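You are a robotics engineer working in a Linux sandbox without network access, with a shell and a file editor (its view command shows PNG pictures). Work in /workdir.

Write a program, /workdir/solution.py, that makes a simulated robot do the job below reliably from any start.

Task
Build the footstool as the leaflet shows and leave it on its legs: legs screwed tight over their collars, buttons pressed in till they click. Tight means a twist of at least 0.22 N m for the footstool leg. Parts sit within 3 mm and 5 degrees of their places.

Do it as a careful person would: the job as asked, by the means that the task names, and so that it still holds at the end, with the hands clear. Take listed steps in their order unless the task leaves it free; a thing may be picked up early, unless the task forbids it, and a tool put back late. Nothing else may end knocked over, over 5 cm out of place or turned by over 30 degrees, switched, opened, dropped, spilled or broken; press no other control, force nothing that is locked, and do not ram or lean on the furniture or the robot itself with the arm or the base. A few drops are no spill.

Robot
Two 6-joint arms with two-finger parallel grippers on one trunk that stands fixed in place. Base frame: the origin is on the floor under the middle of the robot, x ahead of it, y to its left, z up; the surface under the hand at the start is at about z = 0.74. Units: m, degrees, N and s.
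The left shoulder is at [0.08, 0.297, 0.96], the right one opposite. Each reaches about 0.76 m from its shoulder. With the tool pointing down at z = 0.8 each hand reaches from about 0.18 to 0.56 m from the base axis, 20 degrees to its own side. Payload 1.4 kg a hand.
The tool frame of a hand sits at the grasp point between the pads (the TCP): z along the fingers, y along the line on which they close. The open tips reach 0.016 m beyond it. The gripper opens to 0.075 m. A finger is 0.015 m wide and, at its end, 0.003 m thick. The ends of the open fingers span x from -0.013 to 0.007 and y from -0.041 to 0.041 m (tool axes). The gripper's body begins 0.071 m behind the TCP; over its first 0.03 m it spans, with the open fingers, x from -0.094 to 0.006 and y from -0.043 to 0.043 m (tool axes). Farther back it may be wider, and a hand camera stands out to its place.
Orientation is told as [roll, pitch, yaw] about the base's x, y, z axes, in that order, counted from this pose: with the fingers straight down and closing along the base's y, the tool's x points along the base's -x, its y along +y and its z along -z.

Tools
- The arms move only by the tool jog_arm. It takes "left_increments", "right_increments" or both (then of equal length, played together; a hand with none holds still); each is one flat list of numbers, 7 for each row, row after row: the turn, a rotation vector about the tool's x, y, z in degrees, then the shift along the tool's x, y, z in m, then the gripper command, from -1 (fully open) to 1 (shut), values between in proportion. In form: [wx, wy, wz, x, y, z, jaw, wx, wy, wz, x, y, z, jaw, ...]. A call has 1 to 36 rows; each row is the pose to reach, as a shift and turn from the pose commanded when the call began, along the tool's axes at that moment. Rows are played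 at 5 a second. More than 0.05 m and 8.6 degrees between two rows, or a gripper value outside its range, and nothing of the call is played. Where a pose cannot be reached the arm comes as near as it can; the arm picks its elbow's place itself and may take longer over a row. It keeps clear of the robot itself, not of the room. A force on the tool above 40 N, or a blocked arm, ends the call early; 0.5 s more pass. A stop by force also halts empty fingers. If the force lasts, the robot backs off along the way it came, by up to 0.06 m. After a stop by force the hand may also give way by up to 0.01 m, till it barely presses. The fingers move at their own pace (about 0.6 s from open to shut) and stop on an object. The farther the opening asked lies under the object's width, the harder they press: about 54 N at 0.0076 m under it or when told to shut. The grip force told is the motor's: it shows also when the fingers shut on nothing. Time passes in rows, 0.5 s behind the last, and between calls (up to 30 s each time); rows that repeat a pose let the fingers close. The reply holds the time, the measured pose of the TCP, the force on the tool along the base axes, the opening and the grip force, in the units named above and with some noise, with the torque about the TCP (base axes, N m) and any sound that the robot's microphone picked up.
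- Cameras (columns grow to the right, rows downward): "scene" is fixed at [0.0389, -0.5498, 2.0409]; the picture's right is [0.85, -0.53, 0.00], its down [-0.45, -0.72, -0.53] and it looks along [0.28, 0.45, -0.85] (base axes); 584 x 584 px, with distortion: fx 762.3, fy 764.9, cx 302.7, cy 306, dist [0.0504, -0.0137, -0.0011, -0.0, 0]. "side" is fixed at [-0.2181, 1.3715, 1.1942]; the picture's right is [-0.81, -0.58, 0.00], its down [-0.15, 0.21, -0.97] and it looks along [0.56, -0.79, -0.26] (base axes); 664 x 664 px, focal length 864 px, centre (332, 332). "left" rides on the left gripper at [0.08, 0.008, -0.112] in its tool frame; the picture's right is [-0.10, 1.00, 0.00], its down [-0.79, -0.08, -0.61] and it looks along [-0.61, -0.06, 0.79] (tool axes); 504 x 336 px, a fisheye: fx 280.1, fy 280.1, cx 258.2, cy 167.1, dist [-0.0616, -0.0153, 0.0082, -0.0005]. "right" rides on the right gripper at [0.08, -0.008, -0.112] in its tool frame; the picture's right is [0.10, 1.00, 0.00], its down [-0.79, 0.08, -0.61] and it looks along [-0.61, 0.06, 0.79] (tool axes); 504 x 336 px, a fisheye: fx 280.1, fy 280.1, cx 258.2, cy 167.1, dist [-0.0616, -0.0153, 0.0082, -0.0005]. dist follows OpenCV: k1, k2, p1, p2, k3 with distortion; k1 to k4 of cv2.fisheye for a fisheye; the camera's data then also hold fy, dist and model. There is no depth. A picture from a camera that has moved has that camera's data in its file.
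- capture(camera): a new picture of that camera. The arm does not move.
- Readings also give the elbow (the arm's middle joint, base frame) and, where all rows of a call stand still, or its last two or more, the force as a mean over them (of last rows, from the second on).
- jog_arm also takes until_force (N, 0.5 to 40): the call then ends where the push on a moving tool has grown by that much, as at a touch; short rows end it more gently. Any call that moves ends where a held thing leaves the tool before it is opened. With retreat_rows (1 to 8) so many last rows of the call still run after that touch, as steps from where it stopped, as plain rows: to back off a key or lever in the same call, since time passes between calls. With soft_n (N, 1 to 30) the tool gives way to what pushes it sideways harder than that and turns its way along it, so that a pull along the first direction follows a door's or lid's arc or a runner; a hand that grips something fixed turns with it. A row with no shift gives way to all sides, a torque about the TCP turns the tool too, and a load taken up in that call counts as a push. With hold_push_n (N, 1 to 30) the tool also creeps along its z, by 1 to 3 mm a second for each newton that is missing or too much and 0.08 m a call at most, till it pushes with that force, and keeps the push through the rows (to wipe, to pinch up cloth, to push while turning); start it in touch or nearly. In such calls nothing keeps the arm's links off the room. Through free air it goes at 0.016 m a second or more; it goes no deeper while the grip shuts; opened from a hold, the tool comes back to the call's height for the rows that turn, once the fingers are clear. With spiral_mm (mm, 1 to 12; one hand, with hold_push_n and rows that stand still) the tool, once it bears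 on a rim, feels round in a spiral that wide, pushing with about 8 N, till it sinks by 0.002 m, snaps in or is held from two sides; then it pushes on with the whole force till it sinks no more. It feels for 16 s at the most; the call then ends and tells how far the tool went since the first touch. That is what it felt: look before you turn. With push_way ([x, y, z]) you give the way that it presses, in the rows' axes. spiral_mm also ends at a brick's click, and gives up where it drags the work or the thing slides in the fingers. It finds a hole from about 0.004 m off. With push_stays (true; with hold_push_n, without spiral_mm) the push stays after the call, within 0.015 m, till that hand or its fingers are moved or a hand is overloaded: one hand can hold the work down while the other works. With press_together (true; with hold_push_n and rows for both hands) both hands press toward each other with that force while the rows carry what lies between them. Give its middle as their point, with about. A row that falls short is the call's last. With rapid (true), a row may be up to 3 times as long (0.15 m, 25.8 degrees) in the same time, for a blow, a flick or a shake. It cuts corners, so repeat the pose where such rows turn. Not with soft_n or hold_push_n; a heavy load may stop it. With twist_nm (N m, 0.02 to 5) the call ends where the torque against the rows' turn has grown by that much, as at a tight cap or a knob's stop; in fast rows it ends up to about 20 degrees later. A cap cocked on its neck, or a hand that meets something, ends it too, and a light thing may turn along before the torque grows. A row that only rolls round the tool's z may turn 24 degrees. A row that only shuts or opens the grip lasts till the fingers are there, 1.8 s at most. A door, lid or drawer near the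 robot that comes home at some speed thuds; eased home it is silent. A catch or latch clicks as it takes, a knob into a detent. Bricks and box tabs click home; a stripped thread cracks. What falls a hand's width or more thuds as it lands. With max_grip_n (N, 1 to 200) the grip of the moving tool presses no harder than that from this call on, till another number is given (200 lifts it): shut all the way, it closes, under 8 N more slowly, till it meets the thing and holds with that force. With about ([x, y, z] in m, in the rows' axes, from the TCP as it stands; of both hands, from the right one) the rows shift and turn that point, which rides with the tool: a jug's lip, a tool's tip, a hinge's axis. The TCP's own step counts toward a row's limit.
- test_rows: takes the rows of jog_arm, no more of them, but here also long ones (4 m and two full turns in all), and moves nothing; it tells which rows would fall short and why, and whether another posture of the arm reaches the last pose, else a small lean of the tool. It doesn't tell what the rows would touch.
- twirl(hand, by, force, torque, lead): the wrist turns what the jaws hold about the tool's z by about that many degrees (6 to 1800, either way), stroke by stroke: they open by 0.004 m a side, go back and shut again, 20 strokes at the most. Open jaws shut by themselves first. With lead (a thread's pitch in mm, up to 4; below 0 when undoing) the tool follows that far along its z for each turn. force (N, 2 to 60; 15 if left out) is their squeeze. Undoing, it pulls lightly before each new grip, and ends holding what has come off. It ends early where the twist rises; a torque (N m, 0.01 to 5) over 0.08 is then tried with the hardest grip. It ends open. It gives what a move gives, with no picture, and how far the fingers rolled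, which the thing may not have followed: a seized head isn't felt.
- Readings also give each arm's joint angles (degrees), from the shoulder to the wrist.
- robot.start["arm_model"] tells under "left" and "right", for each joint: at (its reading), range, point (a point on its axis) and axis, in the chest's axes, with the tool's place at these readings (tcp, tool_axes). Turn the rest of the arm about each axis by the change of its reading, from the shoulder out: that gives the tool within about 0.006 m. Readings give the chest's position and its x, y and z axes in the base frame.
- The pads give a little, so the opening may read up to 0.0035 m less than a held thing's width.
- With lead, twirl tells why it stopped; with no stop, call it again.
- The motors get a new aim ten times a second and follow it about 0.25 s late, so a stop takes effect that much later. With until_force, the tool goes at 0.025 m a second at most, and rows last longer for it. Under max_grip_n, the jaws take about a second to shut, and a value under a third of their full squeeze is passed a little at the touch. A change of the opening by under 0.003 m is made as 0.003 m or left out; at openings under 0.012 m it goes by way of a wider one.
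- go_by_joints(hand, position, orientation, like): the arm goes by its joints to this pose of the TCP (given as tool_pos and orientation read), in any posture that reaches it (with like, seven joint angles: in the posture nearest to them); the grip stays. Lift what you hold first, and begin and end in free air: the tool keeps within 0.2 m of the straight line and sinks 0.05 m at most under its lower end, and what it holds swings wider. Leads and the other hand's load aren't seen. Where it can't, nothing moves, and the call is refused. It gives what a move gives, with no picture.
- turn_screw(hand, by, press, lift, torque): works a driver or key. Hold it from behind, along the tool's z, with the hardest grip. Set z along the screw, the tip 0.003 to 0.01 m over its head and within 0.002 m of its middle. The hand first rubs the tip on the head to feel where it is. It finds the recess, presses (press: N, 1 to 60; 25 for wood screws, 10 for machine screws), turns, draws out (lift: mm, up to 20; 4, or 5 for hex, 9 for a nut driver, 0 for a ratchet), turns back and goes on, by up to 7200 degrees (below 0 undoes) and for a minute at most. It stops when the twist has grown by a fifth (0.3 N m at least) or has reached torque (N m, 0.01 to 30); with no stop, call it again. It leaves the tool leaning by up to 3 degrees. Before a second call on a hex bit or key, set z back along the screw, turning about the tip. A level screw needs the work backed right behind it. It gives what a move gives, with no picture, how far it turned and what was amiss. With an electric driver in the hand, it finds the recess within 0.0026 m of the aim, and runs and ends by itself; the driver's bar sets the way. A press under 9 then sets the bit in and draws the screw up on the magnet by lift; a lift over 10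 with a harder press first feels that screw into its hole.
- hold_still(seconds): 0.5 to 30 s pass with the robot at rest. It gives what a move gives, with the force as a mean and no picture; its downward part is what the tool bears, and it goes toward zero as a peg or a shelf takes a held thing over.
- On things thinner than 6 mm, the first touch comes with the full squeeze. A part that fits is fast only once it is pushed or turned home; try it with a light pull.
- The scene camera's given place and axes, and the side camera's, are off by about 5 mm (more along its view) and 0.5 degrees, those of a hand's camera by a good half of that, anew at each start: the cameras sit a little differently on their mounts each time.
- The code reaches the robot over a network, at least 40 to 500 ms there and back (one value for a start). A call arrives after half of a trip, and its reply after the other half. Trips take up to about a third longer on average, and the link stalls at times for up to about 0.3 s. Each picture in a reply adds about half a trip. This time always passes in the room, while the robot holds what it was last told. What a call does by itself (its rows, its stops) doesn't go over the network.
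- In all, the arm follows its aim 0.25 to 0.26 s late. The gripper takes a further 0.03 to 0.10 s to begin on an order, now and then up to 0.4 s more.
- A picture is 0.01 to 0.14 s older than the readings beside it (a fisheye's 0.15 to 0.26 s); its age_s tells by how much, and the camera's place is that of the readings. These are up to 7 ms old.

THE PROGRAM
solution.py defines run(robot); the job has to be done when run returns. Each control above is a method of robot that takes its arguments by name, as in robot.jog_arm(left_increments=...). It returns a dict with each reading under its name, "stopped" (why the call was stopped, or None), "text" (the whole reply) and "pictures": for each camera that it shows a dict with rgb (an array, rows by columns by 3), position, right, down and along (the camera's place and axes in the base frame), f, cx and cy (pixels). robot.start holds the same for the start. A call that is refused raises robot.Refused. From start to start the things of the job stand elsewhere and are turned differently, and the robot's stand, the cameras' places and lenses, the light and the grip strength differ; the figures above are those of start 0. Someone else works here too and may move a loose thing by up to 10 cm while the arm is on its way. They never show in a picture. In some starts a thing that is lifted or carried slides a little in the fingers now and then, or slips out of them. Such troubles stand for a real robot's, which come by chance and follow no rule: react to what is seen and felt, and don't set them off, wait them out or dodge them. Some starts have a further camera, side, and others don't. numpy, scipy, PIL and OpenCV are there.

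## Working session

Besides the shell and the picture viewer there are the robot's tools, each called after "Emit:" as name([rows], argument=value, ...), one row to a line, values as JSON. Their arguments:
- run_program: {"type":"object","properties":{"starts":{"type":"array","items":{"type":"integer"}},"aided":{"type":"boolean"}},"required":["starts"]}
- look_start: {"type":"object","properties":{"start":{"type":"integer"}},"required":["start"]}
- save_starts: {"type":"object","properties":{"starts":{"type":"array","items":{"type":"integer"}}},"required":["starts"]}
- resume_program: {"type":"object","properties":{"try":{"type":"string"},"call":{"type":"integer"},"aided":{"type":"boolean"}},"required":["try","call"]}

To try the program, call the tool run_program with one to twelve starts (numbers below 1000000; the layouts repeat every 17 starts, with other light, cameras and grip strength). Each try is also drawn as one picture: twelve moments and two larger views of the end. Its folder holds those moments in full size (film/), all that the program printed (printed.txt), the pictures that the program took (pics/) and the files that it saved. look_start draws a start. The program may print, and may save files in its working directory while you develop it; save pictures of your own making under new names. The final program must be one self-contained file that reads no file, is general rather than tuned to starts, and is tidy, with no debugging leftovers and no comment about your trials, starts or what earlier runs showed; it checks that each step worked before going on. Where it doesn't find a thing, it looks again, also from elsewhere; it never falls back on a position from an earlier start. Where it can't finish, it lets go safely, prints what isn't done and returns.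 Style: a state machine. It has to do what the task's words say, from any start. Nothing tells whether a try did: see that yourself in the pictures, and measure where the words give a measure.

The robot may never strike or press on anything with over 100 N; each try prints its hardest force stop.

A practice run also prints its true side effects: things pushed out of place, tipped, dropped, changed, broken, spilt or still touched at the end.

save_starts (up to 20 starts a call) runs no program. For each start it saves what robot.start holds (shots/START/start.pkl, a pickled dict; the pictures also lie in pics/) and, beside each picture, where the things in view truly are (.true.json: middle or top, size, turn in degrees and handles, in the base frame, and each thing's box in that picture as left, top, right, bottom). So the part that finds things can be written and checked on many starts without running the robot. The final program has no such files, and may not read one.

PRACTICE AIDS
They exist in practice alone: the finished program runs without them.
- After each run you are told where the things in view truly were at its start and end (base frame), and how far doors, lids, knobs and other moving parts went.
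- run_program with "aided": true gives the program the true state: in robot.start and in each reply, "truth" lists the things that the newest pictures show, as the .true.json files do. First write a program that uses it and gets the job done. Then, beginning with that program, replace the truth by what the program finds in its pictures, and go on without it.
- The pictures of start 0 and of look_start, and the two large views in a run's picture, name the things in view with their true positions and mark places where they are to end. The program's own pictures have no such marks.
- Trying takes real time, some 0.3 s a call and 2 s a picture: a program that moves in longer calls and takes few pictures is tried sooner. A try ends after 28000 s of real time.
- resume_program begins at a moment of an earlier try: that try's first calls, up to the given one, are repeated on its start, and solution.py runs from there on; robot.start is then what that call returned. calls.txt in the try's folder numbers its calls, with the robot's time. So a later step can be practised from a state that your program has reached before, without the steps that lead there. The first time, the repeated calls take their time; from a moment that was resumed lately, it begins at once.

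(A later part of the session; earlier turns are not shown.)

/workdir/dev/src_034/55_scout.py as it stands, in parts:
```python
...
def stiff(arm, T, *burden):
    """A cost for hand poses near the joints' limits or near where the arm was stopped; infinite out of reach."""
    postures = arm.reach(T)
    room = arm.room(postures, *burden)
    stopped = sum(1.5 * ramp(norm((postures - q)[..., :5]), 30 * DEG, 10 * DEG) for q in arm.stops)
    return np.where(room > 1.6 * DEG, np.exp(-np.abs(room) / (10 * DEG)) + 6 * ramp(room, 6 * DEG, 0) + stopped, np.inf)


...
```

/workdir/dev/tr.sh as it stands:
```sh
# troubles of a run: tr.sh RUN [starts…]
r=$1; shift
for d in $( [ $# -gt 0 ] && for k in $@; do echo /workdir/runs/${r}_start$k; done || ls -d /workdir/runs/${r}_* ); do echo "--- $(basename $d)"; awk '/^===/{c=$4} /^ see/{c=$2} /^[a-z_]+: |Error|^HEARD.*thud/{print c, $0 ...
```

Emit:
run_program(starts=[35,38,41,44,45,47,48,53,56,57,59,63], aided=true)

```text
start 35: the program ran to its end; ended at 1692 s after 903 calls; force stops 0; side effects: none; picture: runs/034_start35/film.png
truly, at the start (base frame, m): footstool frame middle [0.472, 0.217, 0.762], turned 81.0 degrees; leg collar middle [0.449, -0.173, 0.744], turned -176.0 degrees; leg collar middle [0.473, -0.036, 0.744], turned 10.0 degrees; leg collar middle [0.506, -0.313, 0.744], turned 70.0 degrees; leg collar middle [0.226, -0.024, 0.744], turned 70.0 degrees; footstool slat middle [0.248, 0.305, 0.746], turned 159.0 degrees; footstool slat middle [0.255, 0.122, 0.746], turned 4.0 degrees; footstool pad middle [0.41, 0.593, 0.767], turned -93.0 degrees; footstool leg middle [0.501, -0.241, 0.805], turned -52.0 degrees; footstool leg middle [0.553, 0.024, 0.805], turned -103.0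 degrees; footstool leg middle [0.552, -0.123, 0.805], turned 89.0 degrees; footstool leg middle [0.628, -0.189, 0.805], turned 89.0 degrees; footstool button middle [0.316, 0.107, 0.751], turned 38.0 degrees; footstool button middle [0.311, -0.299, 0.751], turned -86.0 degrees; footstool button middle [0.685, -0.197, 0.751], turned 143.0 degrees; footstool button middle [0.573, -0.037, 0.751], turned 45.0 degrees
truly, at the end (base frame, m): footstool frame middle [0.44, 0.157, 0.88], turned 15.0 degrees; leg collar middle [0.345, 0.052, 0.874], turned -123.0 degrees; leg collar middle [0.306, 0.203, 0.874], turned 80.0 degrees; leg collar middle [0.574, 0.112, 0.874], turned -85.0 degrees; leg collar middle [0.534, 0.261, 0.874], turned -70.0 degrees; footstool slat middle [0.435, 0.546, 0.801], turned 162.0 degrees; footstool slat middle [0.488, 0.169, 0.897], turned 14.0 degrees; footstool pad middle [0.41, 0.593, 0.767], turned -93.0 degrees; footstool leg middle [0.574, 0.111, 0.805], turned 145.0 degrees; footstool leg middle [0.306, 0.203, 0.805], turned -141.0 degrees; footstool leg middle [0.534, 0.262, 0.805], turned -46.0 degrees; footstool leg middle [0.345, 0.052, 0.805], turned -48.0 degrees; footstool button middle [0.229, 0.691, 0.748], turned -120.0 degrees; footstool button middle [0.311, -0.299, 0.751], turned -86.0 degrees; footstool button middle [0.685, -0.197, 0.751], turned 143.0 degrees; footstool button middle [0.573, -0.037, 0.751], turned 45.0 degrees
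ended ('slats', 902, 1685.9) t 1691.8 real 2660 cpu 103

start 38: the program ran to its end; ended at 2623 s after 1558 calls; force stops 0; side effects: none; picture: runs/034_start38/film.png
truly, at the start (base frame, m): footstool frame middle [0.417, 0.108, 0.762], turned -89.0 degrees; leg collar middle [0.608, -0.17, 0.744], turned 99.0 degrees; leg collar middle [0.514, -0.345, 0.744], turned -102.0 degrees; leg collar middle [0.479, -0.082, 0.744], turned 128.0 degrees; leg collar middle [0.538, -0.161, 0.744], turned 1.0 degrees; footstool slat middle [0.262, 0.204, 0.746], turned 170.0 degrees; footstool slat middle [0.252, 0.005, 0.746], turned -8.0 degrees; footstool pad middle [0.451, 0.505, 0.767], turned 70.0 degrees; footstool leg middle [0.572, 0.04, 0.805], turned 50.0 degrees; footstool leg middle [0.61, -0.258, 0.805], turned -80.0 degrees; footstool leg middle [0.273, -0.386, 0.805], turned -100.0 degrees; footstool leg middle [0.535, -0.243, 0.805], turned 103.0 degrees; footstool button middle [0.484, -0.204, 0.751], turned -2.0 degrees; footstool button middle [0.399, -0.336, 0.751], turned 153.0 degrees; footstool button middle [0.232, -0.226, 0.751], turned -67.0 degrees; footstool button middle [0.436, -0.152, 0.751], turned -21.0 degrees
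truly, at the end (base frame, m): footstool frame middle [0.489, 0.045, 0.88], turned 8.0 degrees; leg collar middle [0.594, 0.14, 0.874], turned 150.0 degrees; leg collar middle [0.361, 0.105, 0.874], turned -38.0 degrees; leg collar middle [0.617, -0.014, 0.874], turned 151.0 degrees; leg collar middle [0.383, -0.049, 0.874], turned -141.0 degrees; footstool slat middle [0.538, 0.053, 0.897], turned 8.0 degrees; footstool slat middle [0.439, 0.039, 0.897], turned 8.0 degrees; footstool pad middle [0.489, 0.046, 0.919], turned 8.0 degrees; footstool leg middle [0.383, -0.049, 0.805], turned -165.0 degrees; footstool leg middle [0.361, 0.105, 0.805], turned -154.0 degrees; footstool leg middle [0.594, 0.14, 0.805], turned -90.0 degrees; footstool leg middle [0.617, -0.015, 0.805], turned 127.0 degrees; footstool button middle [0.5, -0.209, 0.748], turned -22.0 degrees; footstool button middle [0.336, -0.39, 0.748], turned 106.0 degrees; footstool button middle [0.527, 0.011, 0.947], turned 159.0 degrees; footstool button middle [0.59, 0.02, 0.947], turned -33.0 degrees
ended ('buttons', 1558, 2623.1) t 2623.1 real 4269 cpu 185

start 41: the program ran to its end; ended at 2869 s after 1531 calls; force stops 0; side effects: none; picture: runs/034_start41/film.png
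truly, at the start (base frame, m): footstool frame middle [0.465, 0.224, 0.762], turned -96.0 degrees; leg collar middle [0.512, 0.014, 0.744], turned -113.0 degrees; leg collar middle [0.703, -0.186, 0.744], turned 172.0 degrees; leg collar middle [0.499, -0.113, 0.744], turned -120.0 degrees; leg collar middle [0.491, -0.193, 0.744], turned -85.0 degrees; footstool slat middle [0.3, 0.32, 0.746], turned 0.0 degrees; footstool slat middle [0.305, 0.097, 0.746], turned 5.0 degrees; footstool pad middle [0.446, 0.599, 0.767], turned -112.0 degrees; footstool leg middle [0.602, -0.103, 0.805], turned 123.0 degrees; footstool leg middle [0.503, -0.297, 0.805], turned -44.0 degrees; footstool leg middle [0.642, -0.281, 0.805], turned 173.0 degrees; footstool leg middle [0.551, -0.233, 0.805], turned -98.0 degrees; footstool button middle [0.493, -0.109, 0.759], turned -87.0 degrees; footstool button middle [0.24, 0.227, 0.751], turned -20.0 degrees; footstool button middle [0.591, -0.014, 0.751], turned 20.0 degrees; footstool button middle [0.255, -0.122, 0.751], turned 1.0 degrees
truly, at the end (base frame, m): footstool frame middle [0.51, 0.29, 0.88], turned -138.0 degrees; leg collar middle [0.371, 0.268, 0.874], turned -129.0 degrees; leg collar middle [0.65, 0.311, 0.874], turned 153.0 degrees; leg collar middle [0.545, 0.426, 0.874], turned -152.0 degrees; leg collar middle [0.476, 0.153, 0.874], turned 158.0 degrees; footstool slat middle [0.473, 0.256, 0.897], turned -138.0 degrees; footstool slat middle [0.547, 0.324, 0.897], turned 42.0 degrees; footstool pad middle [0.51, 0.29, 0.919], turned -138.0 degrees; footstool leg middle [0.545, 0.427, 0.805], turned -33.0 degrees; footstool leg middle [0.476, 0.153, 0.805], turned 127.0 degrees; footstool leg middle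 [0.65, 0.311, 0.805], turned -123.0 degrees; footstool leg middle [0.371, 0.268, 0.805], turned -163.0 degrees; footstool button middle [0.36, -0.267, 0.748], turned 161.0 degrees; footstool button middle [0.301, 0.735, 0.748], turned 37.0 degrees; footstool button middle [0.608, 0.325, 0.947], turned 123.0 degrees; footstool button middle [0.513, 0.239, 0.947], turned 57.0 degrees
ended ('buttons', 1531, 2869.2) t 2869.2 real 4216 cpu 128

start 44: the program ran to its end; ended at 2823 s after 1534 calls; force stops 0; side effects: stool button is still touched; picture: runs/034_start44/film.png
truly, at the start (base frame, m): footstool frame middle [0.519, 0.21, 0.762], turned 173.0 degrees; leg collar middle [0.392, -0.006, 0.744], turned -70.0 degrees; leg collar middle [0.638, -0.008, 0.744], turned 26.0 degrees; leg collar middle [0.443, -0.323, 0.744], turned 48.0 degrees; leg collar middle [0.276, -0.216, 0.744], turned -178.0 degrees; footstool slat middle [0.293, 0.247, 0.746], turned 2.0 degrees; footstool slat middle [0.284, 0.062, 0.746], turned 170.0 degrees; footstool pad middle [0.5, 0.548, 0.767], turned -5.0 degrees; footstool leg middle [0.524, -0.193, 0.805], turned 97.0 degrees; footstool leg middle [0.673, -0.082, 0.805], turned 98.0 degrees; footstool leg middle [0.711, -0.229, 0.805], turned 79.0 degrees; footstool leg middle [0.734, -0.162, 0.805], turned 26.0 degrees; footstool button middle [0.506, -0.072, 0.751], turned 178.0 degrees; footstool button middle [0.429, -0.091, 0.748], turned -78.0 degrees; footstool button middle [0.266, -0.115, 0.751], turned -53.0 degrees; footstool button middle [0.326, -0.326, 0.751], turned -120.0 degrees
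truly, at the end (base frame, m): footstool frame middle [0.514, 0.186, 0.88], turned -38.0 degrees; leg collar middle [0.468, 0.32, 0.874], turned 167.0 degrees; leg collar middle [0.373, 0.197, 0.874], turned 102.0 degrees; leg collar middle [0.655, 0.175, 0.874], turned -85.0 degrees; leg collar middle [0.559, 0.052, 0.874], turned -84.0 degrees; footstool slat middle [0.474, 0.216, 0.897], turned 142.0 degrees; footstool slat middle [0.554, 0.156, 0.897], turned -38.0 degrees; footstool pad middle [0.514, 0.186, 0.919], turned -38.0 degrees; footstool leg middle [0.655, 0.175, 0.805], turned -149.0 degrees; footstool leg middle [0.468, 0.32, 0.805], turned -136.0 degrees; footstool leg middle [0.373, 0.196, 0.805], turned -149.0 degrees; footstool leg middle [0.559, 0.052, 0.805], turned -129.0 degrees; footstool button middle [0.565, 0.096, 0.947], turned -158.0 degrees; footstool button middle [0.464, 0.174, 0.947], turned -128.0 degrees; footstool button middle [0.563, 0.198, 0.947], turned 28.0 degrees; footstool button middle [0.326, -0.326, 0.751], turned -120.0 degrees
ended ('buttons', 1534, 2822.5) t 2822.5 real 4262 cpu 151

start 45: the program ran to its end; ended at 2788 s after 1409 calls; force stops 0; side effects: none; picture: runs/034_start45/film.png
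truly, at the start (base frame, m): footstool frame middle [0.351, 0.227, 0.762], turned -96.0 degrees; leg collar middle [0.534, 0.045, 0.744], turned -102.0 degrees; leg collar middle [0.257, -0.27, 0.744], turned 179.0 degrees; leg collar middle [0.434, -0.122, 0.744], turned -115.0 degrees; leg collar middle [0.355, -0.273, 0.744], turned 24.0 degrees; footstool slat middle [0.177, 0.32, 0.746], turned 3.0 degrees; footstool slat middle [0.183, 0.094, 0.746], turned 6.0 degrees; footstool pad middle [0.325, 0.6, 0.767], turned 69.0 degrees; footstool leg middle [0.435, -0.002, 0.805], turned -115.0 degrees; footstool leg middle [0.606, 0.018, 0.805], turned 89.0 degrees; footstool leg middle [0.56, -0.085, 0.805], turned 47.0 degrees; footstool leg middle [0.507, -0.178, 0.805], turned -111.0 degrees; footstool button middle [0.361, -0.163, 0.751], turned 69.0 degrees; footstool button middle [0.445, -0.121, 0.759], turned 138.0 degrees; footstool button middle [0.172, -0.143, 0.751], turned 5.0 degrees; footstool button middle [0.175, -0.071, 0.751], turned 122.0 degrees
truly, at the end (base frame, m): footstool frame middle [0.443, 0.143, 0.88], turned -178.0 degrees; leg collar middle [0.558, 0.226, 0.874], turned 150.0 degrees; leg collar middle [0.564, 0.07, 0.874], turned 107.0 degrees; leg collar middle [0.322, 0.217, 0.874], turned 178.0 degrees; leg collar middle [0.329, 0.06, 0.874], turned 24.0 degrees; footstool slat middle [0.393, 0.141, 0.897], turned 2.0 degrees; footstool slat middle [0.493, 0.145, 0.897], turned -178.0 degrees; footstool pad middle [0.443, 0.144, 0.919], turned 2.0 degrees; footstool leg middle [0.322, 0.216, 0.805], turned -153.0 degrees; footstool leg middle [0.558, 0.226, 0.805], turned -11.0 degrees; footstool leg middle [0.328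, 0.06, 0.805], turned 13.0 degrees; footstool leg middle [0.564, 0.07, 0.805], turned 155.0 degrees; footstool button middle [0.414, -0.186, 0.751], turned 71.0 degrees; footstool button middle [0.413, 0.102, 0.948], turned 111.0 degrees; footstool button middle [0.172, -0.143, 0.751], turned 5.0 degrees; footstool button middle [0.175, -0.071, 0.751], turned 122.0 degrees
ended ('buttons', 1409, 2788.3) t 2788.3 real 4249 cpu 154

start 47: the program ran to its end; ended at 2729 s after 1431 calls; force stops 0; side effects: none; picture: runs/034_start47/film.png
truly, at the start (base frame, m): footstool frame middle [0.392, 0.124, 0.762], turned -172.0 degrees; leg collar middle [0.561, -0.112, 0.744], turned -125.0 degrees; leg collar middle [0.445, -0.133, 0.744], turned 86.0 degrees; leg collar middle [0.443, -0.377, 0.744], turned -114.0 degrees; leg collar middle [0.43, -0.287, 0.744], turned 134.0 degrees; footstool slat middle [0.2, 0.263, 0.746], turned 0.0 degrees; footstool slat middle [0.18, -0.002, 0.746], turned 5.0 degrees; footstool pad middle [0.393, 0.492, 0.767], turned -79.0 degrees; footstool leg middle [0.439, -0.061, 0.805], turned -133.0 degrees; footstool leg middle [0.539, -0.044, 0.805], turned -85.0 degrees; footstool leg middle [0.485, -0.197, 0.805], turned -50.0 degrees; footstool leg middle [0.252, -0.382, 0.805], turned -57.0 degrees; footstool button middle [0.366, -0.24, 0.751], turned 74.0 degrees; footstool button middle [0.359, -0.052, 0.751], turned -127.0 degrees; footstool button middle [0.363, -0.155, 0.751], turned -53.0 degrees; footstool button middle [0.182, -0.126, 0.751], turned -39.0 degrees
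truly, at the end (base frame, m): footstool frame middle [0.417, 0.073, 0.88], turned 40.0 degrees; leg collar middle [0.378, -0.064, 0.874], turned -14.0 degrees; leg collar middle [0.276, 0.056, 0.874], turned 87.0 degrees; leg collar middle [0.457, 0.209, 0.874], turned -114.0 degrees; leg collar middle [0.558, 0.09, 0.874], turned -19.0 degrees; footstool slat middle [0.378, 0.041, 0.897], turned 40.0 degrees; footstool slat middle [0.455, 0.106, 0.897], turned -140.0 degrees; footstool pad middle [0.417, 0.074, 0.919], turned -140.0 degrees; footstool leg middle [0.557, 0.09, 0.805], turned 52.0 degrees; footstool leg middle [0.377, -0.063, 0.805], turned 1.0 degrees; footstool leg middle [0.276, 0.056, 0.805], turned -65.0 degrees; footstool leg middle [0.456, 0.209, 0.805], turned -43.0 degrees; footstool button middle [0.467, 0.064, 0.947], turned 40.0 degrees; footstool button middle [0.365, -0.377, 0.748], turned -141.0 degrees; footstool button middle [0.485, -0.389, 0.748], turned -155.0 degrees; footstool button middle [0.182, -0.126, 0.751], turned -39.0 degrees
ended ('buttons', 1431, 2729.1) t 2729.1 real 4219 cpu 245

start 48: the program ran to its end; ended at 2628 s after 1377 calls; force stops 0; side effects: none; picture: runs/034_start48/film.png
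truly, at the start (base frame, m): footstool frame middle [0.537, 0.109, 0.762], turned -102.0 degrees; leg collar middle [0.262, 0.096, 0.744], turned -103.0 degrees; leg collar middle [0.306, -0.353, 0.744], turned 0.0 degrees; leg collar middle [0.641, -0.429, 0.744], turned -149.0 degrees; leg collar middle [0.268, -0.218, 0.744], turned -140.0 degrees; footstool slat middle [0.349, 0.16, 0.746], turned 172.0 degrees; footstool slat middle [0.264, -0.083, 0.746], turned -4.0 degrees; footstool pad middle [0.598, 0.501, 0.767], turned -2.0 degrees; footstool leg middle [0.603, -0.126, 0.805], turned -136.0 degrees; footstool leg middle [0.598, -0.295, 0.805], turned -105.0 degrees; footstool leg middle [0.539, -0.156, 0.805], turned 91.0 degrees; footstool leg middle [0.76, -0.32, 0.805], turned -50.0 degrees; footstool button middle [0.48, -0.135, 0.751], turned 140.0 degrees; footstool button middle [0.337, 0.023, 0.751], turned -162.0 degrees; footstool button middle [0.467, -0.416, 0.751], turned -15.0 degrees; footstool button middle [0.379, -0.053, 0.751], turned 10.0 degrees
truly, at the end (base frame, m): footstool frame middle [0.539, 0.114, 0.88], turned -75.0 degrees; leg collar middle [0.494, -0.021, 0.874], turned -15.0 degrees; leg collar middle [0.645, 0.02, 0.874], turned -135.0 degrees; leg collar middle [0.584, 0.248, 0.874], turned -121.0 degrees; leg collar middle [0.434, 0.207, 0.874], turned -99.0 degrees; footstool slat middle [0.526, 0.162, 0.897], turned -75.0 degrees; footstool slat middle [0.552, 0.066, 0.897], turned 105.0 degrees; footstool pad middle [0.539, 0.114, 0.919], turned -75.0 degrees; footstool leg middle [0.433, 0.207, 0.805], turned -154.0 degrees; footstool leg middle [0.645, 0.02, 0.805], turned -139.0 degrees; footstool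 leg middle [0.494, -0.021, 0.805], turned 68.0 degrees; footstool leg middle [0.584, 0.248, 0.805], turned 90.0 degrees; footstool button middle [0.339, -0.026, 0.748], turned -142.0 degrees; footstool button middle [0.333, 0.412, 0.748], turned -103.0 degrees; footstool button middle [0.467, -0.416, 0.751], turned -15.0 degrees; footstool button middle [0.52, -0.378, 0.748], turned 53.0 degrees
ended ('buttons', 1377, 2627.6) t 2627.6 real 4246 cpu 104

start 53: the program ran to its end; ended at 2299 s after 1423 calls; force stops 0; side effects: none; picture: runs/034_start53/film.png
truly, at the start (base frame, m): footstool frame middle [0.502, 0.331, 0.762], turned -88.0 degrees; leg collar middle [0.562, 0.114, 0.744], turned 60.0 degrees; leg collar middle [0.634, -0.108, 0.744], turned -139.0 degrees; leg collar middle [0.548, 0.01, 0.744], turned -95.0 degrees; leg collar middle [0.478, -0.202, 0.744], turned -83.0 degrees; footstool slat middle [0.358, 0.414, 0.746], turned 0.0 degrees; footstool slat middle [0.347, 0.225, 0.746], turned -1.0 degrees; footstool pad middle [0.458, 0.718, 0.767], turned 108.0 degrees; footstool leg middle [0.321, 0.005, 0.805], turned 125.0 degrees; footstool leg middle [0.674, 0.387, 0.805], turned 1.0 degrees; footstool leg middle [0.677, 0.078, 0.805], turned 12.0 degrees; footstool leg middle [0.514, -0.121, 0.805], turned 96.0 degrees; footstool button middle [0.434, 0.14, 0.751], turned 24.0 degrees; footstool button middle [0.543, -0.19, 0.751], turned -179.0 degrees; footstool button middle [0.488, -0.191, 0.759], turned -101.0 degrees; footstool button middle [0.491, 0.021, 0.751], turned -43.0 degrees
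truly, at the end (base frame, m): footstool frame middle [0.51, 0.345, 0.88], turned 51.0 degrees; leg collar middle [0.497, 0.203, 0.874], turned -129.0 degrees; leg collar middle [0.374, 0.302, 0.874], turned 23.0 degrees; leg collar middle [0.644, 0.387, 0.874], turned 42.0 degrees; leg collar middle [0.523, 0.486, 0.874], turned -15.0 degrees; footstool slat middle [0.478, 0.305, 0.897], turned -129.0 degrees; footstool slat middle [0.541, 0.384, 0.897], turned 51.0 degrees; footstool pad middle [0.51, 0.344, 0.919], turned 51.0 degrees; footstool leg middle [0.375, 0.302, 0.805], turned 132.0 degrees; footstool leg middle [0.496, 0.204, 0.805], turned -32.0 degrees; footstool leg middle [0.644, 0.387, 0.805], turned -58.0 degrees; footstool leg middle [0.523, 0.485, 0.805], turned -153.0 degrees; footstool button middle [0.418, 0.295, 0.947], turned 142.0 degrees; footstool button middle [0.458, 0.345, 0.947], turned -158.0 degrees; footstool button middle [0.48, 0.245, 0.947], turned -114.0 degrees; footstool button middle [0.601, 0.394, 0.947], turned -8.0 degrees
ended ('buttons', 1422, 2295.5) t 2299.0 real 3632 cpu 105

start 56: the program ran to its end; ended at 2174 s after 1164 calls; force stops 0; side effects: none; picture: runs/034_start56/film.png
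truly, at the start (base frame, m): footstool frame middle [0.448, 0.149, 0.762], turned 17.0 degrees; leg collar middle [0.432, -0.216, 0.744], turned 172.0 degrees; leg collar middle [0.486, -0.05, 0.744], turned 3.0 degrees; leg collar middle [0.51, -0.236, 0.744], turned 65.0 degrees; leg collar middle [0.552, -0.324, 0.744], turned 3.0 degrees; footstool slat middle [0.244, 0.198, 0.746], turned 0.0 degrees; footstool slat middle [0.233, 0.002, 0.746], turned -4.0 degrees; footstool pad middle [0.356, 0.473, 0.767], turned -1.0 degrees; footstool leg middle [0.343, -0.044, 0.805], turned -177.0 degrees; footstool leg middle [0.681, -0.193, 0.805], turned -139.0 degrees; footstool leg middle [0.509, -0.423, 0.805], turned 29.0 degrees; footstool leg middle [0.34, -0.364, 0.805], turned 129.0 degrees; footstool button middle [0.479, -0.16, 0.751], turned 30.0 degrees; footstool button middle [0.438, -0.419, 0.751], turned 76.0 degrees; footstool button middle [0.395, -0.023, 0.751], turned -94.0 degrees; footstool button middle [0.594, -0.031, 0.751], turned -148.0 degrees
truly, at the end (base frame, m): footstool frame middle [0.416, 0.055, 0.88], turned 118.0 degrees; leg collar middle [0.43, 0.195, 0.874], turned -160.0 degrees; leg collar middle [0.292, 0.123, 0.874], turned 88.0 degrees; leg collar middle [0.403, -0.086, 0.874], turned 24.0 degrees; leg collar middle [0.54, -0.013, 0.874], turned 70.0 degrees; footstool slat middle [0.439, 0.011, 0.897], turned 118.0 degrees; footstool slat middle [0.392, 0.099, 0.897], turned 118.0 degrees; footstool pad middle [0.416, 0.055, 0.919], turned -62.0 degrees; footstool leg middle [0.402, -0.085, 0.805], turned -12.0 degrees; footstool leg middle [0.291, 0.123, 0.805], turned -118.0 degrees; footstool leg middle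 [0.429, 0.196, 0.805], turned 56.0 degrees; footstool leg middle [0.54, -0.012, 0.805], turned -14.0 degrees; footstool button middle [0.496, -0.01, 0.947], turned 58.0 degrees; footstool button middle [0.438, -0.419, 0.751], turned 76.0 degrees; footstool button middle [0.259, 0.019, 0.748], turned -16.0 degrees; footstool button middle [0.64, -0.342, 0.748], turned 96.0 degrees
ended ('buttons', 1157, 2160.4) t 2174.2 real 3301 cpu 132

start 57: the program ran to its end; ended at 1363 s after 792 calls; force stops 0; side effects: none; picture: runs/034_start57/film.png
truly, at the start (base frame, m): footstool frame middle [0.432, 0.046, 0.762], turned -92.0 degrees; leg collar middle [0.598, -0.004, 0.744], turned 67.0 degrees; leg collar middle [0.376, -0.163, 0.744], turned -115.0 degrees; leg collar middle [0.225, -0.23, 0.744], turned 43.0 degrees; leg collar middle [0.56, -0.502, 0.744], turned -92.0 degrees; footstool slat middle [0.235, 0.105, 0.746], turned -22.0 degrees; footstool slat middle [0.288, -0.076, 0.746], turned -2.0 degrees; footstool pad middle [0.387, 0.375, 0.767], turned -79.0 degrees; footstool leg middle [0.502, -0.189, 0.805], turned 4.0 degrees; footstool leg middle [0.385, -0.501, 0.805], turned 150.0 degrees; footstool leg middle [0.604, -0.18, 0.805], turned -3.0 degrees; footstool leg middle [0.229, -0.404, 0.805], turned 1.0 degrees; footstool button middle [0.573, -0.302, 0.751], turned 66.0 degrees; footstool button middle [0.532, -0.379, 0.751], turned 138.0 degrees; footstool button middle [0.643, -0.268, 0.751], turned 73.0 degrees; footstool button middle [0.437, -0.238, 0.751], turned 159.0 degrees
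truly, at the end (base frame, m): footstool frame middle [0.386, -0.021, 0.762], turned -121.0 degrees; leg collar middle [0.392, -0.163, 0.769], turned 35.0 degrees; leg collar middle [0.515, 0.039, 0.769], turned -99.0 degrees; leg collar middle [0.257, -0.08, 0.769], turned 149.0 degrees; leg collar middle [0.381, 0.12, 0.769], turned -49.0 degrees; footstool slat middle [0.392, 0.355, 0.801], turned -80.0 degrees; footstool slat middle [0.375, 0.434, 0.801], turned 100.0 degrees; footstool pad middle [0.385, 0.375, 0.767], turned -80.0 degrees; footstool leg middle [0.514, 0.039, 0.838], turned 25.0 degrees; footstool leg middle [0.258, -0.081, 0.838], turned -134.0 degrees; footstool leg middle [0.391, -0.162, 0.838], turned -2.0 degrees; footstool leg middle [0.381, 0.12, 0.838], turned -113.0 degrees; footstool button middle [0.573, -0.302, 0.751], turned 66.0 degrees; footstool button middle [0.532, -0.379, 0.751], turned 138.0 degrees; footstool button middle [0.643, -0.268, 0.751], turned 73.0 degrees; footstool button middle [0.437, -0.238, 0.751], turned 159.0 degrees
ended ('turn_over', 791, 1357.5) t 1363.2 real 2224 cpu 75

start 59: the program ran to its end; ended at 2500 s after 1373 calls; force stops 0; side effects: none; picture: runs/034_start59/film.png
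truly, at the start (base frame, m): footstool frame middle [0.515, 0.12, 0.762], turned -90.0 degrees; leg collar middle [0.547, -0.163, 0.744], turned -137.0 degrees; leg collar middle [0.515, -0.332, 0.744], turned 77.0 degrees; leg collar middle [0.35, -0.375, 0.744], turned -30.0 degrees; leg collar middle [0.699, -0.186, 0.744], turned 162.0 degrees; footstool slat middle [0.353, 0.243, 0.746], turned -9.0 degrees; footstool slat middle [0.354, 0.021, 0.746], turned 14.0 degrees; footstool pad middle [0.51, 0.451, 0.767], turned 0.0 degrees; footstool leg middle [0.619, -0.16, 0.805], turned -56.0 degrees; footstool leg middle [0.693, 0.033, 0.805], turned -140.0 degrees; footstool leg middle [0.596, -0.341, 0.805], turned 172.0 degrees; footstool leg middle [0.505, -0.433, 0.805], turned -158.0 degrees; footstool button middle [0.44, -0.341, 0.751], turned 122.0 degrees; footstool button middle [0.329, -0.215, 0.751], turned 149.0 degrees; footstool button middle [0.521, -0.272, 0.751], turned -174.0 degrees; footstool button middle [0.518, -0.067, 0.751], turned 136.0 degrees
truly, at the end (base frame, m): footstool frame middle [0.491, 0.113, 0.88], turned -45.0 degrees; leg collar middle [0.519, -0.027, 0.874], turned -15.0 degrees; leg collar middle [0.352, 0.142, 0.874], turned 60.0 degrees; leg collar middle [0.63, 0.085, 0.874], turned -179.0 degrees; leg collar middle [0.463, 0.252, 0.874], turned -15.0 degrees; footstool slat middle [0.459, 0.526, 0.801], turned 90.0 degrees; footstool slat middle [0.458, 0.453, 0.801], turned 91.0 degrees; footstool pad middle [0.51, 0.451, 0.767], turned 0.0 degrees; footstool leg middle [0.519, -0.026, 0.805], turned -129.0 degrees; footstool leg middle [0.352, 0.141, 0.805], turned -19.0 degrees; footstool leg middle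 [0.63, 0.084, 0.805], turned 3.0 degrees; footstool leg middle [0.463, 0.251, 0.805], turned 4.0 degrees; footstool button middle [0.44, -0.341, 0.751], turned 122.0 degrees; footstool button middle [0.329, -0.215, 0.751], turned 149.0 degrees; footstool button middle [0.521, -0.272, 0.751], turned -174.0 degrees; footstool button middle [0.408, -0.428, 0.748], turned 10.0 degrees
ended ('turn_over', 1373, 2500.1) t 2500.1 real 4305 cpu 244

start 63: the program ran to its end; ended at 2900 s after 1497 calls; force stops 0; side effects: none; picture: runs/034_start63/film.png
truly, at the start (base frame, m): footstool frame middle [0.498, 0.231, 0.762], turned -179.0 degrees; leg collar middle [0.506, 0.018, 0.744], turned -94.0 degrees; leg collar middle [0.604, -0.076, 0.744], turned -101.0 degrees; leg collar middle [0.51, -0.239, 0.744], turned 66.0 degrees; leg collar middle [0.267, -0.074, 0.744], turned 45.0 degrees; footstool slat middle [0.318, 0.265, 0.746], turned 1.0 degrees; footstool slat middle [0.373, 0.048, 0.746], turned 82.0 degrees; footstool pad middle [0.469, 0.541, 0.767], turned 36.0 degrees; footstool leg middle [0.568, 0.016, 0.805], turned -15.0 degrees; footstool leg middle [0.495, -0.381, 0.805], turned 67.0 degrees; footstool leg middle [0.52, -0.098, 0.805], turned -22.0 degrees; footstool leg middle [0.264, -0.183, 0.805], turned -78.0 degrees; footstool button middle [0.746, -0.194, 0.751], turned -4.0 degrees; footstool button middle [0.728, -0.029, 0.751], turned -31.0 degrees; footstool button middle [0.508, 0.02, 0.751], turned -56.0 degrees; footstool button middle [0.473, -0.16, 0.751], turned 137.0 degrees
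truly, at the end (base frame, m): footstool frame middle [0.492, 0.186, 0.88], turned -173.0 degrees; leg collar middle [0.6, 0.278, 0.874], turned 99.0 degrees; leg collar middle [0.386, 0.093, 0.874], turned -149.0 degrees; leg collar middle [0.365, 0.247, 0.874], turned -68.0 degrees; footstool slat middle [0.443, 0.179, 0.897], turned 7.0 degrees; footstool slat middle [0.542, 0.192, 0.897], turned 8.0 degrees; footstool pad middle [0.492, 0.186, 0.919], turned 7.0 degrees; footstool leg middle [0.599, 0.278, 0.805], turned 77.0 degrees; footstool leg middle [0.619, 0.123, 0.805], turned -109.0 degrees; footstool leg middle [0.365, 0.248, 0.805], turned 101.0 degrees; footstool leg middle [0.385, 0.093, 0.805], turned -126.0 degrees; footstool button middle [0.465, 0.142, 0.947], turned -23.0 degrees; footstool button middle [0.728, -0.029, 0.751], turned -31.0 degrees; footstool button middle [0.407, -0.34, 0.748], turned -172.0 degrees; footstool button middle [0.582, 0.238, 0.947], turned 175.0 degrees; footstool button middle [0.528, 0.15, 0.947], turned 50.0 degrees
ended ('buttons', 1497, 2899.4) t 2899.4 real 4288 cpu 125
```

```bash
cd /workdir/dev; for k in 35 38 41 44 45 47 48 53 56 57 59 63; do echo "$k: $(grep '^===' ../runs/034_start$k/log.txt | awk '{if($2!=p)printf "%s@%d ", substr($2,1,5),$6; p=$2}') | $(tail -1 ../runs/034_start$k/log.txt | cut -c1-60)"; done; W=120 bash tr.sh 034 2>&1 | head -150
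```

```text
35: surve@1 clear@109 colla@233 draw_@458 clear@496 colla@497 draw_@498 legs@501 turn_@1406 slats@1560  | Not done: laying the slats in, fitting the pad, pressing the
38: surve@1 clear@100 colla@208 draw_@419 clear@464 colla@465 draw_@466 legs@468 turn_@1338 slats@1700 pad@1851 butto@1950  | === buttons call 1558 t 2623 cpu 185
41: surve@1 clear@121 colla@393 draw_@684 clear@720 colla@722 draw_@723 legs@725 turn_@2073 slats@2228 pad@2349 butto@2475  | === buttons call 1531 t 2869 cpu 128
44: surve@1 clear@110 colla@225 draw_@509 clear@555 colla@556 draw_@557 legs@560 turn_@1542 slats@1859 pad@1953 butto@2252  | === buttons call 1534 t 2822 cpu 151
45: surve@1 clear@118 colla@458 draw_@688 clear@730 colla@731 draw_@733 legs@735 turn_@1625 slats@1798 pad@1897 butto@2285  | === buttons call 1409 t 2788 cpu 154
47: surve@1 clear@110 colla@533 draw_@724 clear@775 colla@776 draw_@778 legs@780 turn_@1591 slats@2115 pad@2208 butto@2347  | === buttons call 1431 t 2729 cpu 245
48: surve@1 clear@110 colla@284 draw_@538 clear@580 colla@581 draw_@582 legs@585 turn_@1509 slats@1737 pad@1939 butto@2162  | === buttons call 1377 t 2628 cpu 104
53: surve@1 clear@102 colla@263 draw_@509 clear@546 colla@547 draw_@548 legs@550 turn_@1270 slats@1463 pad@1577 butto@1670  | The footstool is built.
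56: surve@1 clear@111 colla@288 draw_@514 clear@561 colla@563 draw_@564 legs@566 turn_@1354 slats@1578 pad@1702 butto@1905  | Not done: pressing the buttons in
57: surve@1 clear@99 colla@278 draw_@451 clear@495 colla@496 draw_@497 legs@500 turn_@1176  | Not done: standing the stool up, laying the slats in, fittin
59: surve@1 clear@104 colla@290 draw_@564 clear@599 colla@600 draw_@601 legs@603 turn_@1692  | === turn_over call 1373 t 2500 cpu 244
63: surve@1 clear@122 colla@253 draw_@543 clear@586 colla@588 draw_@589 legs@592 turn_@1816 slats@1978 pad@2091 butto@2171  | === buttons call 1497 t 2899 cpu 125
--- 034_start35
 563 legs: leg has slid far in fingers; 842 slats: left arm was stopped: stopped in row 6 (left hand): held thing left tool; commanded pose is now measured one; 894 slats: no hand can bring slat to its place x9;
--- 034_start38
 846 turn_over: left arm was stopped: stopped in row 30 (left hand): arm was blocked; commanded pose is now measured one x2; 1132 buttons: as it sits in hand, button cannot be brought; 1161 buttons: right arm cannot reach its goal x6;
--- 034_start41
 245 collars: left arm was stopped: stopped in row 6 (left hand): held thing left tool; commanded pose is now measured on; 477 legs: fingers missed leg; 491 legs: leg has moved out of reach; 501 legs: fingers missed leg x3; 542 legs: leg is not seen on its bolt; 667 legs: button is not where it should be; 1382 buttons: fingers missed button;
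--- 034_start44
 863 turn_over: right arm was stopped: stopped in row 5 (right hand): arm was blocked; commanded pose is now measured one; 871 recover: right arm was stopped: stopped in row 12 (right hand): arm was blocked; commanded pose is now measured one; 871 recover: right arm was stopped: stopped in row 10 (right hand): arm was blocked; commanded pose is now measured one; 1037 pad: as it sits in hand, pad cannot be brought; 1038 recover: as it sits in hand, pad cannot be brought x2; 1275 buttons: fingers missed button x2;
--- 034_start45
 606 legs: fingers missed leg; 1055 pad: dowels of pad do not go in; 1076 recover: pad is not where it should be;
--- 034_start47
 80 clear_bench: left arm was stopped: out of reach; 103 clear_bench: fingers missed slat x3; 174 clear_bench: slat is not where it should be x2; 850 turn_over: something lies in way of stool; 925 turn_over: left arm was stopped: stopped in row 30 (left hand): arm was blocked; commanded pose is now measured one; 964 turn_over: left arm was stopped: out of reach x2; 1017 turn_over: stool is not where it should be; 1337 buttons: fingers missed button; 1359 buttons: right arm cannot reach its goal;
--- 034_start48
 1162 buttons: left arm cannot reach its goal; 1278 buttons: button does not go in;
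--- 034_start53

--- 034_start56
 1044 buttons: as it sits in hand, button cannot be brought; 1097 buttons: button is not where it should be x8;
--- 034_start57
 720 turn_over: left arm was stopped: stopped in row 8 (left hand): held thing left tool; commanded pose is now measured; 753 turn_over: something lies in way of stool; 785 turn_over: there is no room to turn stool over x7;
--- 034_start59
 298 collars: right arm was stopped: stopped in row 5 (right hand): held thing left tool; commanded pose is now measured; 750 legs: fingers missed leg; 1032 turn_over: left arm was stopped: stopped in row 30 (left hand): arm was blocked; commanded pose is now measured one x6; 1325 turn_over: left arm was stopped: stopped in row 5 (left hand): arm was blocked; commanded pose is now measured one; 1333 recover: left arm was stopped: stopped in row 5 (left hand): held thing left tool; commanded pose is now measured o;
--- 034_start63
 336 legs: leg or its place is not seen as expected; 1338 buttons: button did not stay where it was put; 1424 buttons: fingers missed button; 1436 buttons: button is not where it should be x3;
```

```bash
cd /workdir/dev; cat lg.sh; bash lg.sh 034 35 800 903 'nudge|feel|grasp miss|^seen|^lifted' | cut -c1-170 | tail -42
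```

```text
# lg.sh RUN START FROM TO [exclude-regex]
awk -v a=$3 -v b=$4 '/^===/{c=$4} /^ see/{c=$2} c>=a && c<=b' /workdir/runs/$1_start$2/log.txt | grep -Ev "${5:-nudge}" | sed -E 's/ +/ /g; s/\[ /[/g; s/ \]/]/g' | cut -c1-${W:-150}
 see 834 l [0.61 -0.16 -0.03] 
grip 0.0387 58.9
 see 842 l [-0.18 0.01 -0.01] sla:1.00/1
STOP ['time: 1578.9', "left joints allow a turn about the tool's z of: [150.0, -80.0]", 'stopped in row 6 (left hand): the held thing left the tool; t
slats: the left arm was stopped: stopped in row 6 (left hand): the held thing left the tool; the commanded pose is now the measured one
=== slats call 844 t 1580 cpu 87
lost sight of the slat at [0.442, 0.5, 0.873]
 see 849 l [-0.9 -0.23 0.18] pad:1.00/42
 see 852 l [0.97 0.1 -0.1] 
 see 855 l [-0.08 -0.3 -0.33] 
 see 859 r [-0.65 0.43 0.23] 
 see 862 r [0.58 -0.49 -0.12] 
 find slat tilt 9 [436.48 547.43 800.7] match 0.74
fetch slat at [0.334, 0.595, 0.802] left cost 1.6 pitch 20 False
 see 866 l [-1.08 0.27 0.61] pad:1.00/35
grip 0.0387 59.0
 see 874 l [0.31 0.39 -0.38] sla:1.00/5
 see 878 l [-0.54 -0.09 -0.18] sla:1.00/2
 see 881 l [0.35 -0.44 0.38] sla:0.87/0
in hand [-0.26 -0.17 -16.13] lean 0.2 [-1.06 -0.95 16.33] 
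lowered [-0.1 -0.01 0.86 0.2 -0.18 -0.46] [0.8 0. 2.3] 
 see 893 l [-0.32 0.08 -0.33] 
released [-0.04 -0.04 -0.02 0.06 0.03 -0.22] 
=== slats call 894 t 1675 cpu 102
slats: no hand can bring the slat at [0.439, 0.548, 0.799] to its place
=== slats call 895 t 1676 cpu 102
slats: no hand can bring the slat at [0.439, 0.548, 0.799] to its place
=== slats call 896 t 1677 cpu 102
slats: no hand can bring the slat at [0.439, 0.548, 0.799] to its place
=== slats call 897 t 1679 cpu 102
slats: no hand can bring the slat at [0.439, 0.548, 0.799] to its place
=== slats call 898 t 1680 cpu 103
slats: no hand can bring the slat at [0.439, 0.548, 0.799] to its place
=== slats call 899 t 1682 cpu 103
slats: no hand can bring the slat at [0.439, 0.548, 0.799] to its place
=== slats call 900 t 1683 cpu 103
slats: no hand can bring the slat at [0.439, 0.548, 0.799] to its place
=== slats call 901 t 1684 cpu 103
slats: no hand can bring the slat at [0.439, 0.548, 0.799] to its place
=== slats call 902 t 1686 cpu 103
slats: no hand can bring the slat at [0.439, 0.548, 0.799] to its place
Not done: laying the slats in, fitting the pad, pressing the buttons in
```

```bash
cd /workdir/runs; for k in 38 44 47 59; do echo "-- $k"; grep -B1 "^STOP.*blocked" 034_start$k/log.txt | grep -v "^--" | sed -e 's/"[a-z]* joints allow[^"]*"//' -e "s/; the commanded pose is now the measured one//" -e "s/'time: [0-9.]*', , //" -e "s/'stops so far: [0-9]*', //" -e 's/the arm was //' | cut -c1-200 | head -12; done
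```

```text
-- 38
  eased [ 95.55  49.34 -13.6 ]
STOP ['stopped in row 30 (left hand): blocked'] [-38.   -29.99  49.39 -81.59  21.19 -42.53] [-38.07 -32.81  45.82 -99.78  27.35 -46.72] [ 0.3 -1.  -6.9]
  eased [95.07 63.55  3.43]
STOP ['stopped in row 30 (left hand): blocked'] [-38.33 -28.79  48.96 -82.31  21.28 -42.82] [-38.63 -32.45  45.83 -99.67  27.13 -46.64] [ 0.7  0.3 -7. ]
-- 44
grip 0.04 59.1
STOP ['stopped in row 5 (right hand): blocked'] [  35.12   59.78   -8.52 -139.42   51.29  -83.89] [  34.99   55.29  -11.87 -147.93   52.53  -87.1 ] [-0.7  0.5 -0.4]
=== turn_over call 871 t 1640 cpu 67
STOP ['stopped in row 12 (right hand): blocked'] [ 42.77  47.71 -16.88 -97.78  38.89 -59.7 ] [  43.1    40.87  -21.86 -105.01   40.6   -61.48] [-0.2 -0.9 -3.6]
recover: the right arm was stopped: stopped in row 12 (right hand): blocked
STOP ['stopped in row 6 (right hand): blocked'] [ 42.53  47.43 -18.32 -94.2   39.17 -58.81] [ 41.87  41.   -22.62 -99.79  42.26 -61.09] [-0.9 -0.2 -3.7]
  eased [96.9  57.19 18.54]
STOP ['stopped in row 10 (right hand): blocked'] [ 42.71  47.57 -17.84 -95.41  38.6  -59.11] [  43.04   42.19  -20.92 -106.03   41.36  -61.92] [-0.6 -0.9 -2.5]
-- 47
  eased [113.29  86.97  25.37]
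STOP ['stopped in row 30 (left hand): blocked'] [-41.87 -28.8   53.89 -87.69   7.64 -51.82] [ -41.69  -31.99   49.41 -108.61   11.25  -56.6 ] [ 0.2  0.4 -8.6]
-- 59
  eased [80.98 41.42 -1.42]
STOP ['stopped in row 30 (left hand): blocked'] [-39.74  -5.22  29.4  -78.6   34.29 -47.2 ] [-40.09 -10.05  26.85 -91.44  44.47 -50.81] [ 0.  -0.1 -6.9]
  eased [96.16 64.37  4.52]
STOP ['stopped in row 30 (left hand): blocked'] [-44.24 -29.48  48.47 -81.44  23.28 -50.18] [ -44.57  -33.34   44.65 -101.23   29.81  -53.99] [ 0.9 -1.2 -7.6]
=== turn_over call 1069 t 1867 cpu 97
STOP ['stopped in row 6 (left hand): blocked'] [-44.13 -28.21  46.59 -66.99  17.99 -48.4 ] [-43.96 -32.8   40.55 -80.98  26.21 -52.89] [-1.  -0.9 -9. ]
  eased [99.07 75.6  12.62]
STOP ['stopped in row 30 (left hand): blocked'] [-39.31 -22.74  41.97 -81.11  17.29 -46.  ] [-39.73 -26.9   38.66 -98.7   23.26 -49.99] [ 0.7 -0.2 -7.8]
=== turn_over call 1106 t 1942 cpu 111
STOP ['stopped in row 6 (left hand): blocked'] [-39.01 -21.93  40.4  -66.58  12.1  -44.  ] [-38.94 -26.48  34.63 -79.63  19.76 -48.6 ] [-0.9  0.1 -7.7]
  eased [87.02 79.8  -4.15]
STOP ['stopped in row 30 (left hand): blocked'] [-27.51 -19.78  36.17 -66.22  15.5  -30.18] [-27.87 -24.04  32.25 -82.46  21.54 -33.02] [ 0.7 -0.1 -8.5]
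```

```bash
cd /workdir/dev; ls; cat cfg.py; wc -l src/*.py
```

```text
an1.py
an2.py
an3.py
an4.py
an5.py
ba1.pkl
ba4.pkl
ba5.pkl
ba9.pkl
blk.py
blk2.py
build.sh
cam.py
cfg.py
dims.py
ed.py
fake.py
faulty.py
from_state.py
jobs
jobs.py
keep.pkl
kin.py
lg.sh
lib.py
looks.py
m.py
mont.py
mosaic.py
off.py
src
src_030
src_031
src_034
state_button.pkl
state_leg.pkl
state_s11.pkl
state_s23.pkl
state_tight.pkl
state_tw0.pkl
state_tw1.pkl
state_tw2.pkl
state_tw3.pkl
state_tw4.pkl
state_wedge.pkl
sum1.sh
sum2.sh
t1.py
t2.py
t3.py
t_common.py
t_dev.py
t_pad.py
t_survey.py
tbody.py
tcover.py
tdet.py
tflip.py
tgive.py
th.py
th2.py
th3.py
tl.py
tlook.py
tmp.py
tmp2.py
tpad.py
tpeg.py
tpeg2.py
tplan.py
tr.sh
troute.py
truth.py
tsearch.py
x_block.py
x_body.py
x_but.py
x_fine.py
zb.py
runs=['034']; until=None; limit=4200; short=False
   263 src/00_head.py
   273 src/05_parts.py
   155 src/10_view.py
   199 src/20_belief.py
   199 src/25_trace.py
   184 src/30_world.py
   215 src/35_search.py
   252 src/40_arm.py
   183 src/50_plan.py
   175 src/55_scout.py
   619 src/60_handle.py
   119 src/65_screw.py
   167 src/70_turn.py
    92 src/75_pad.py
   285 src/90_job.py
  3380 total
```

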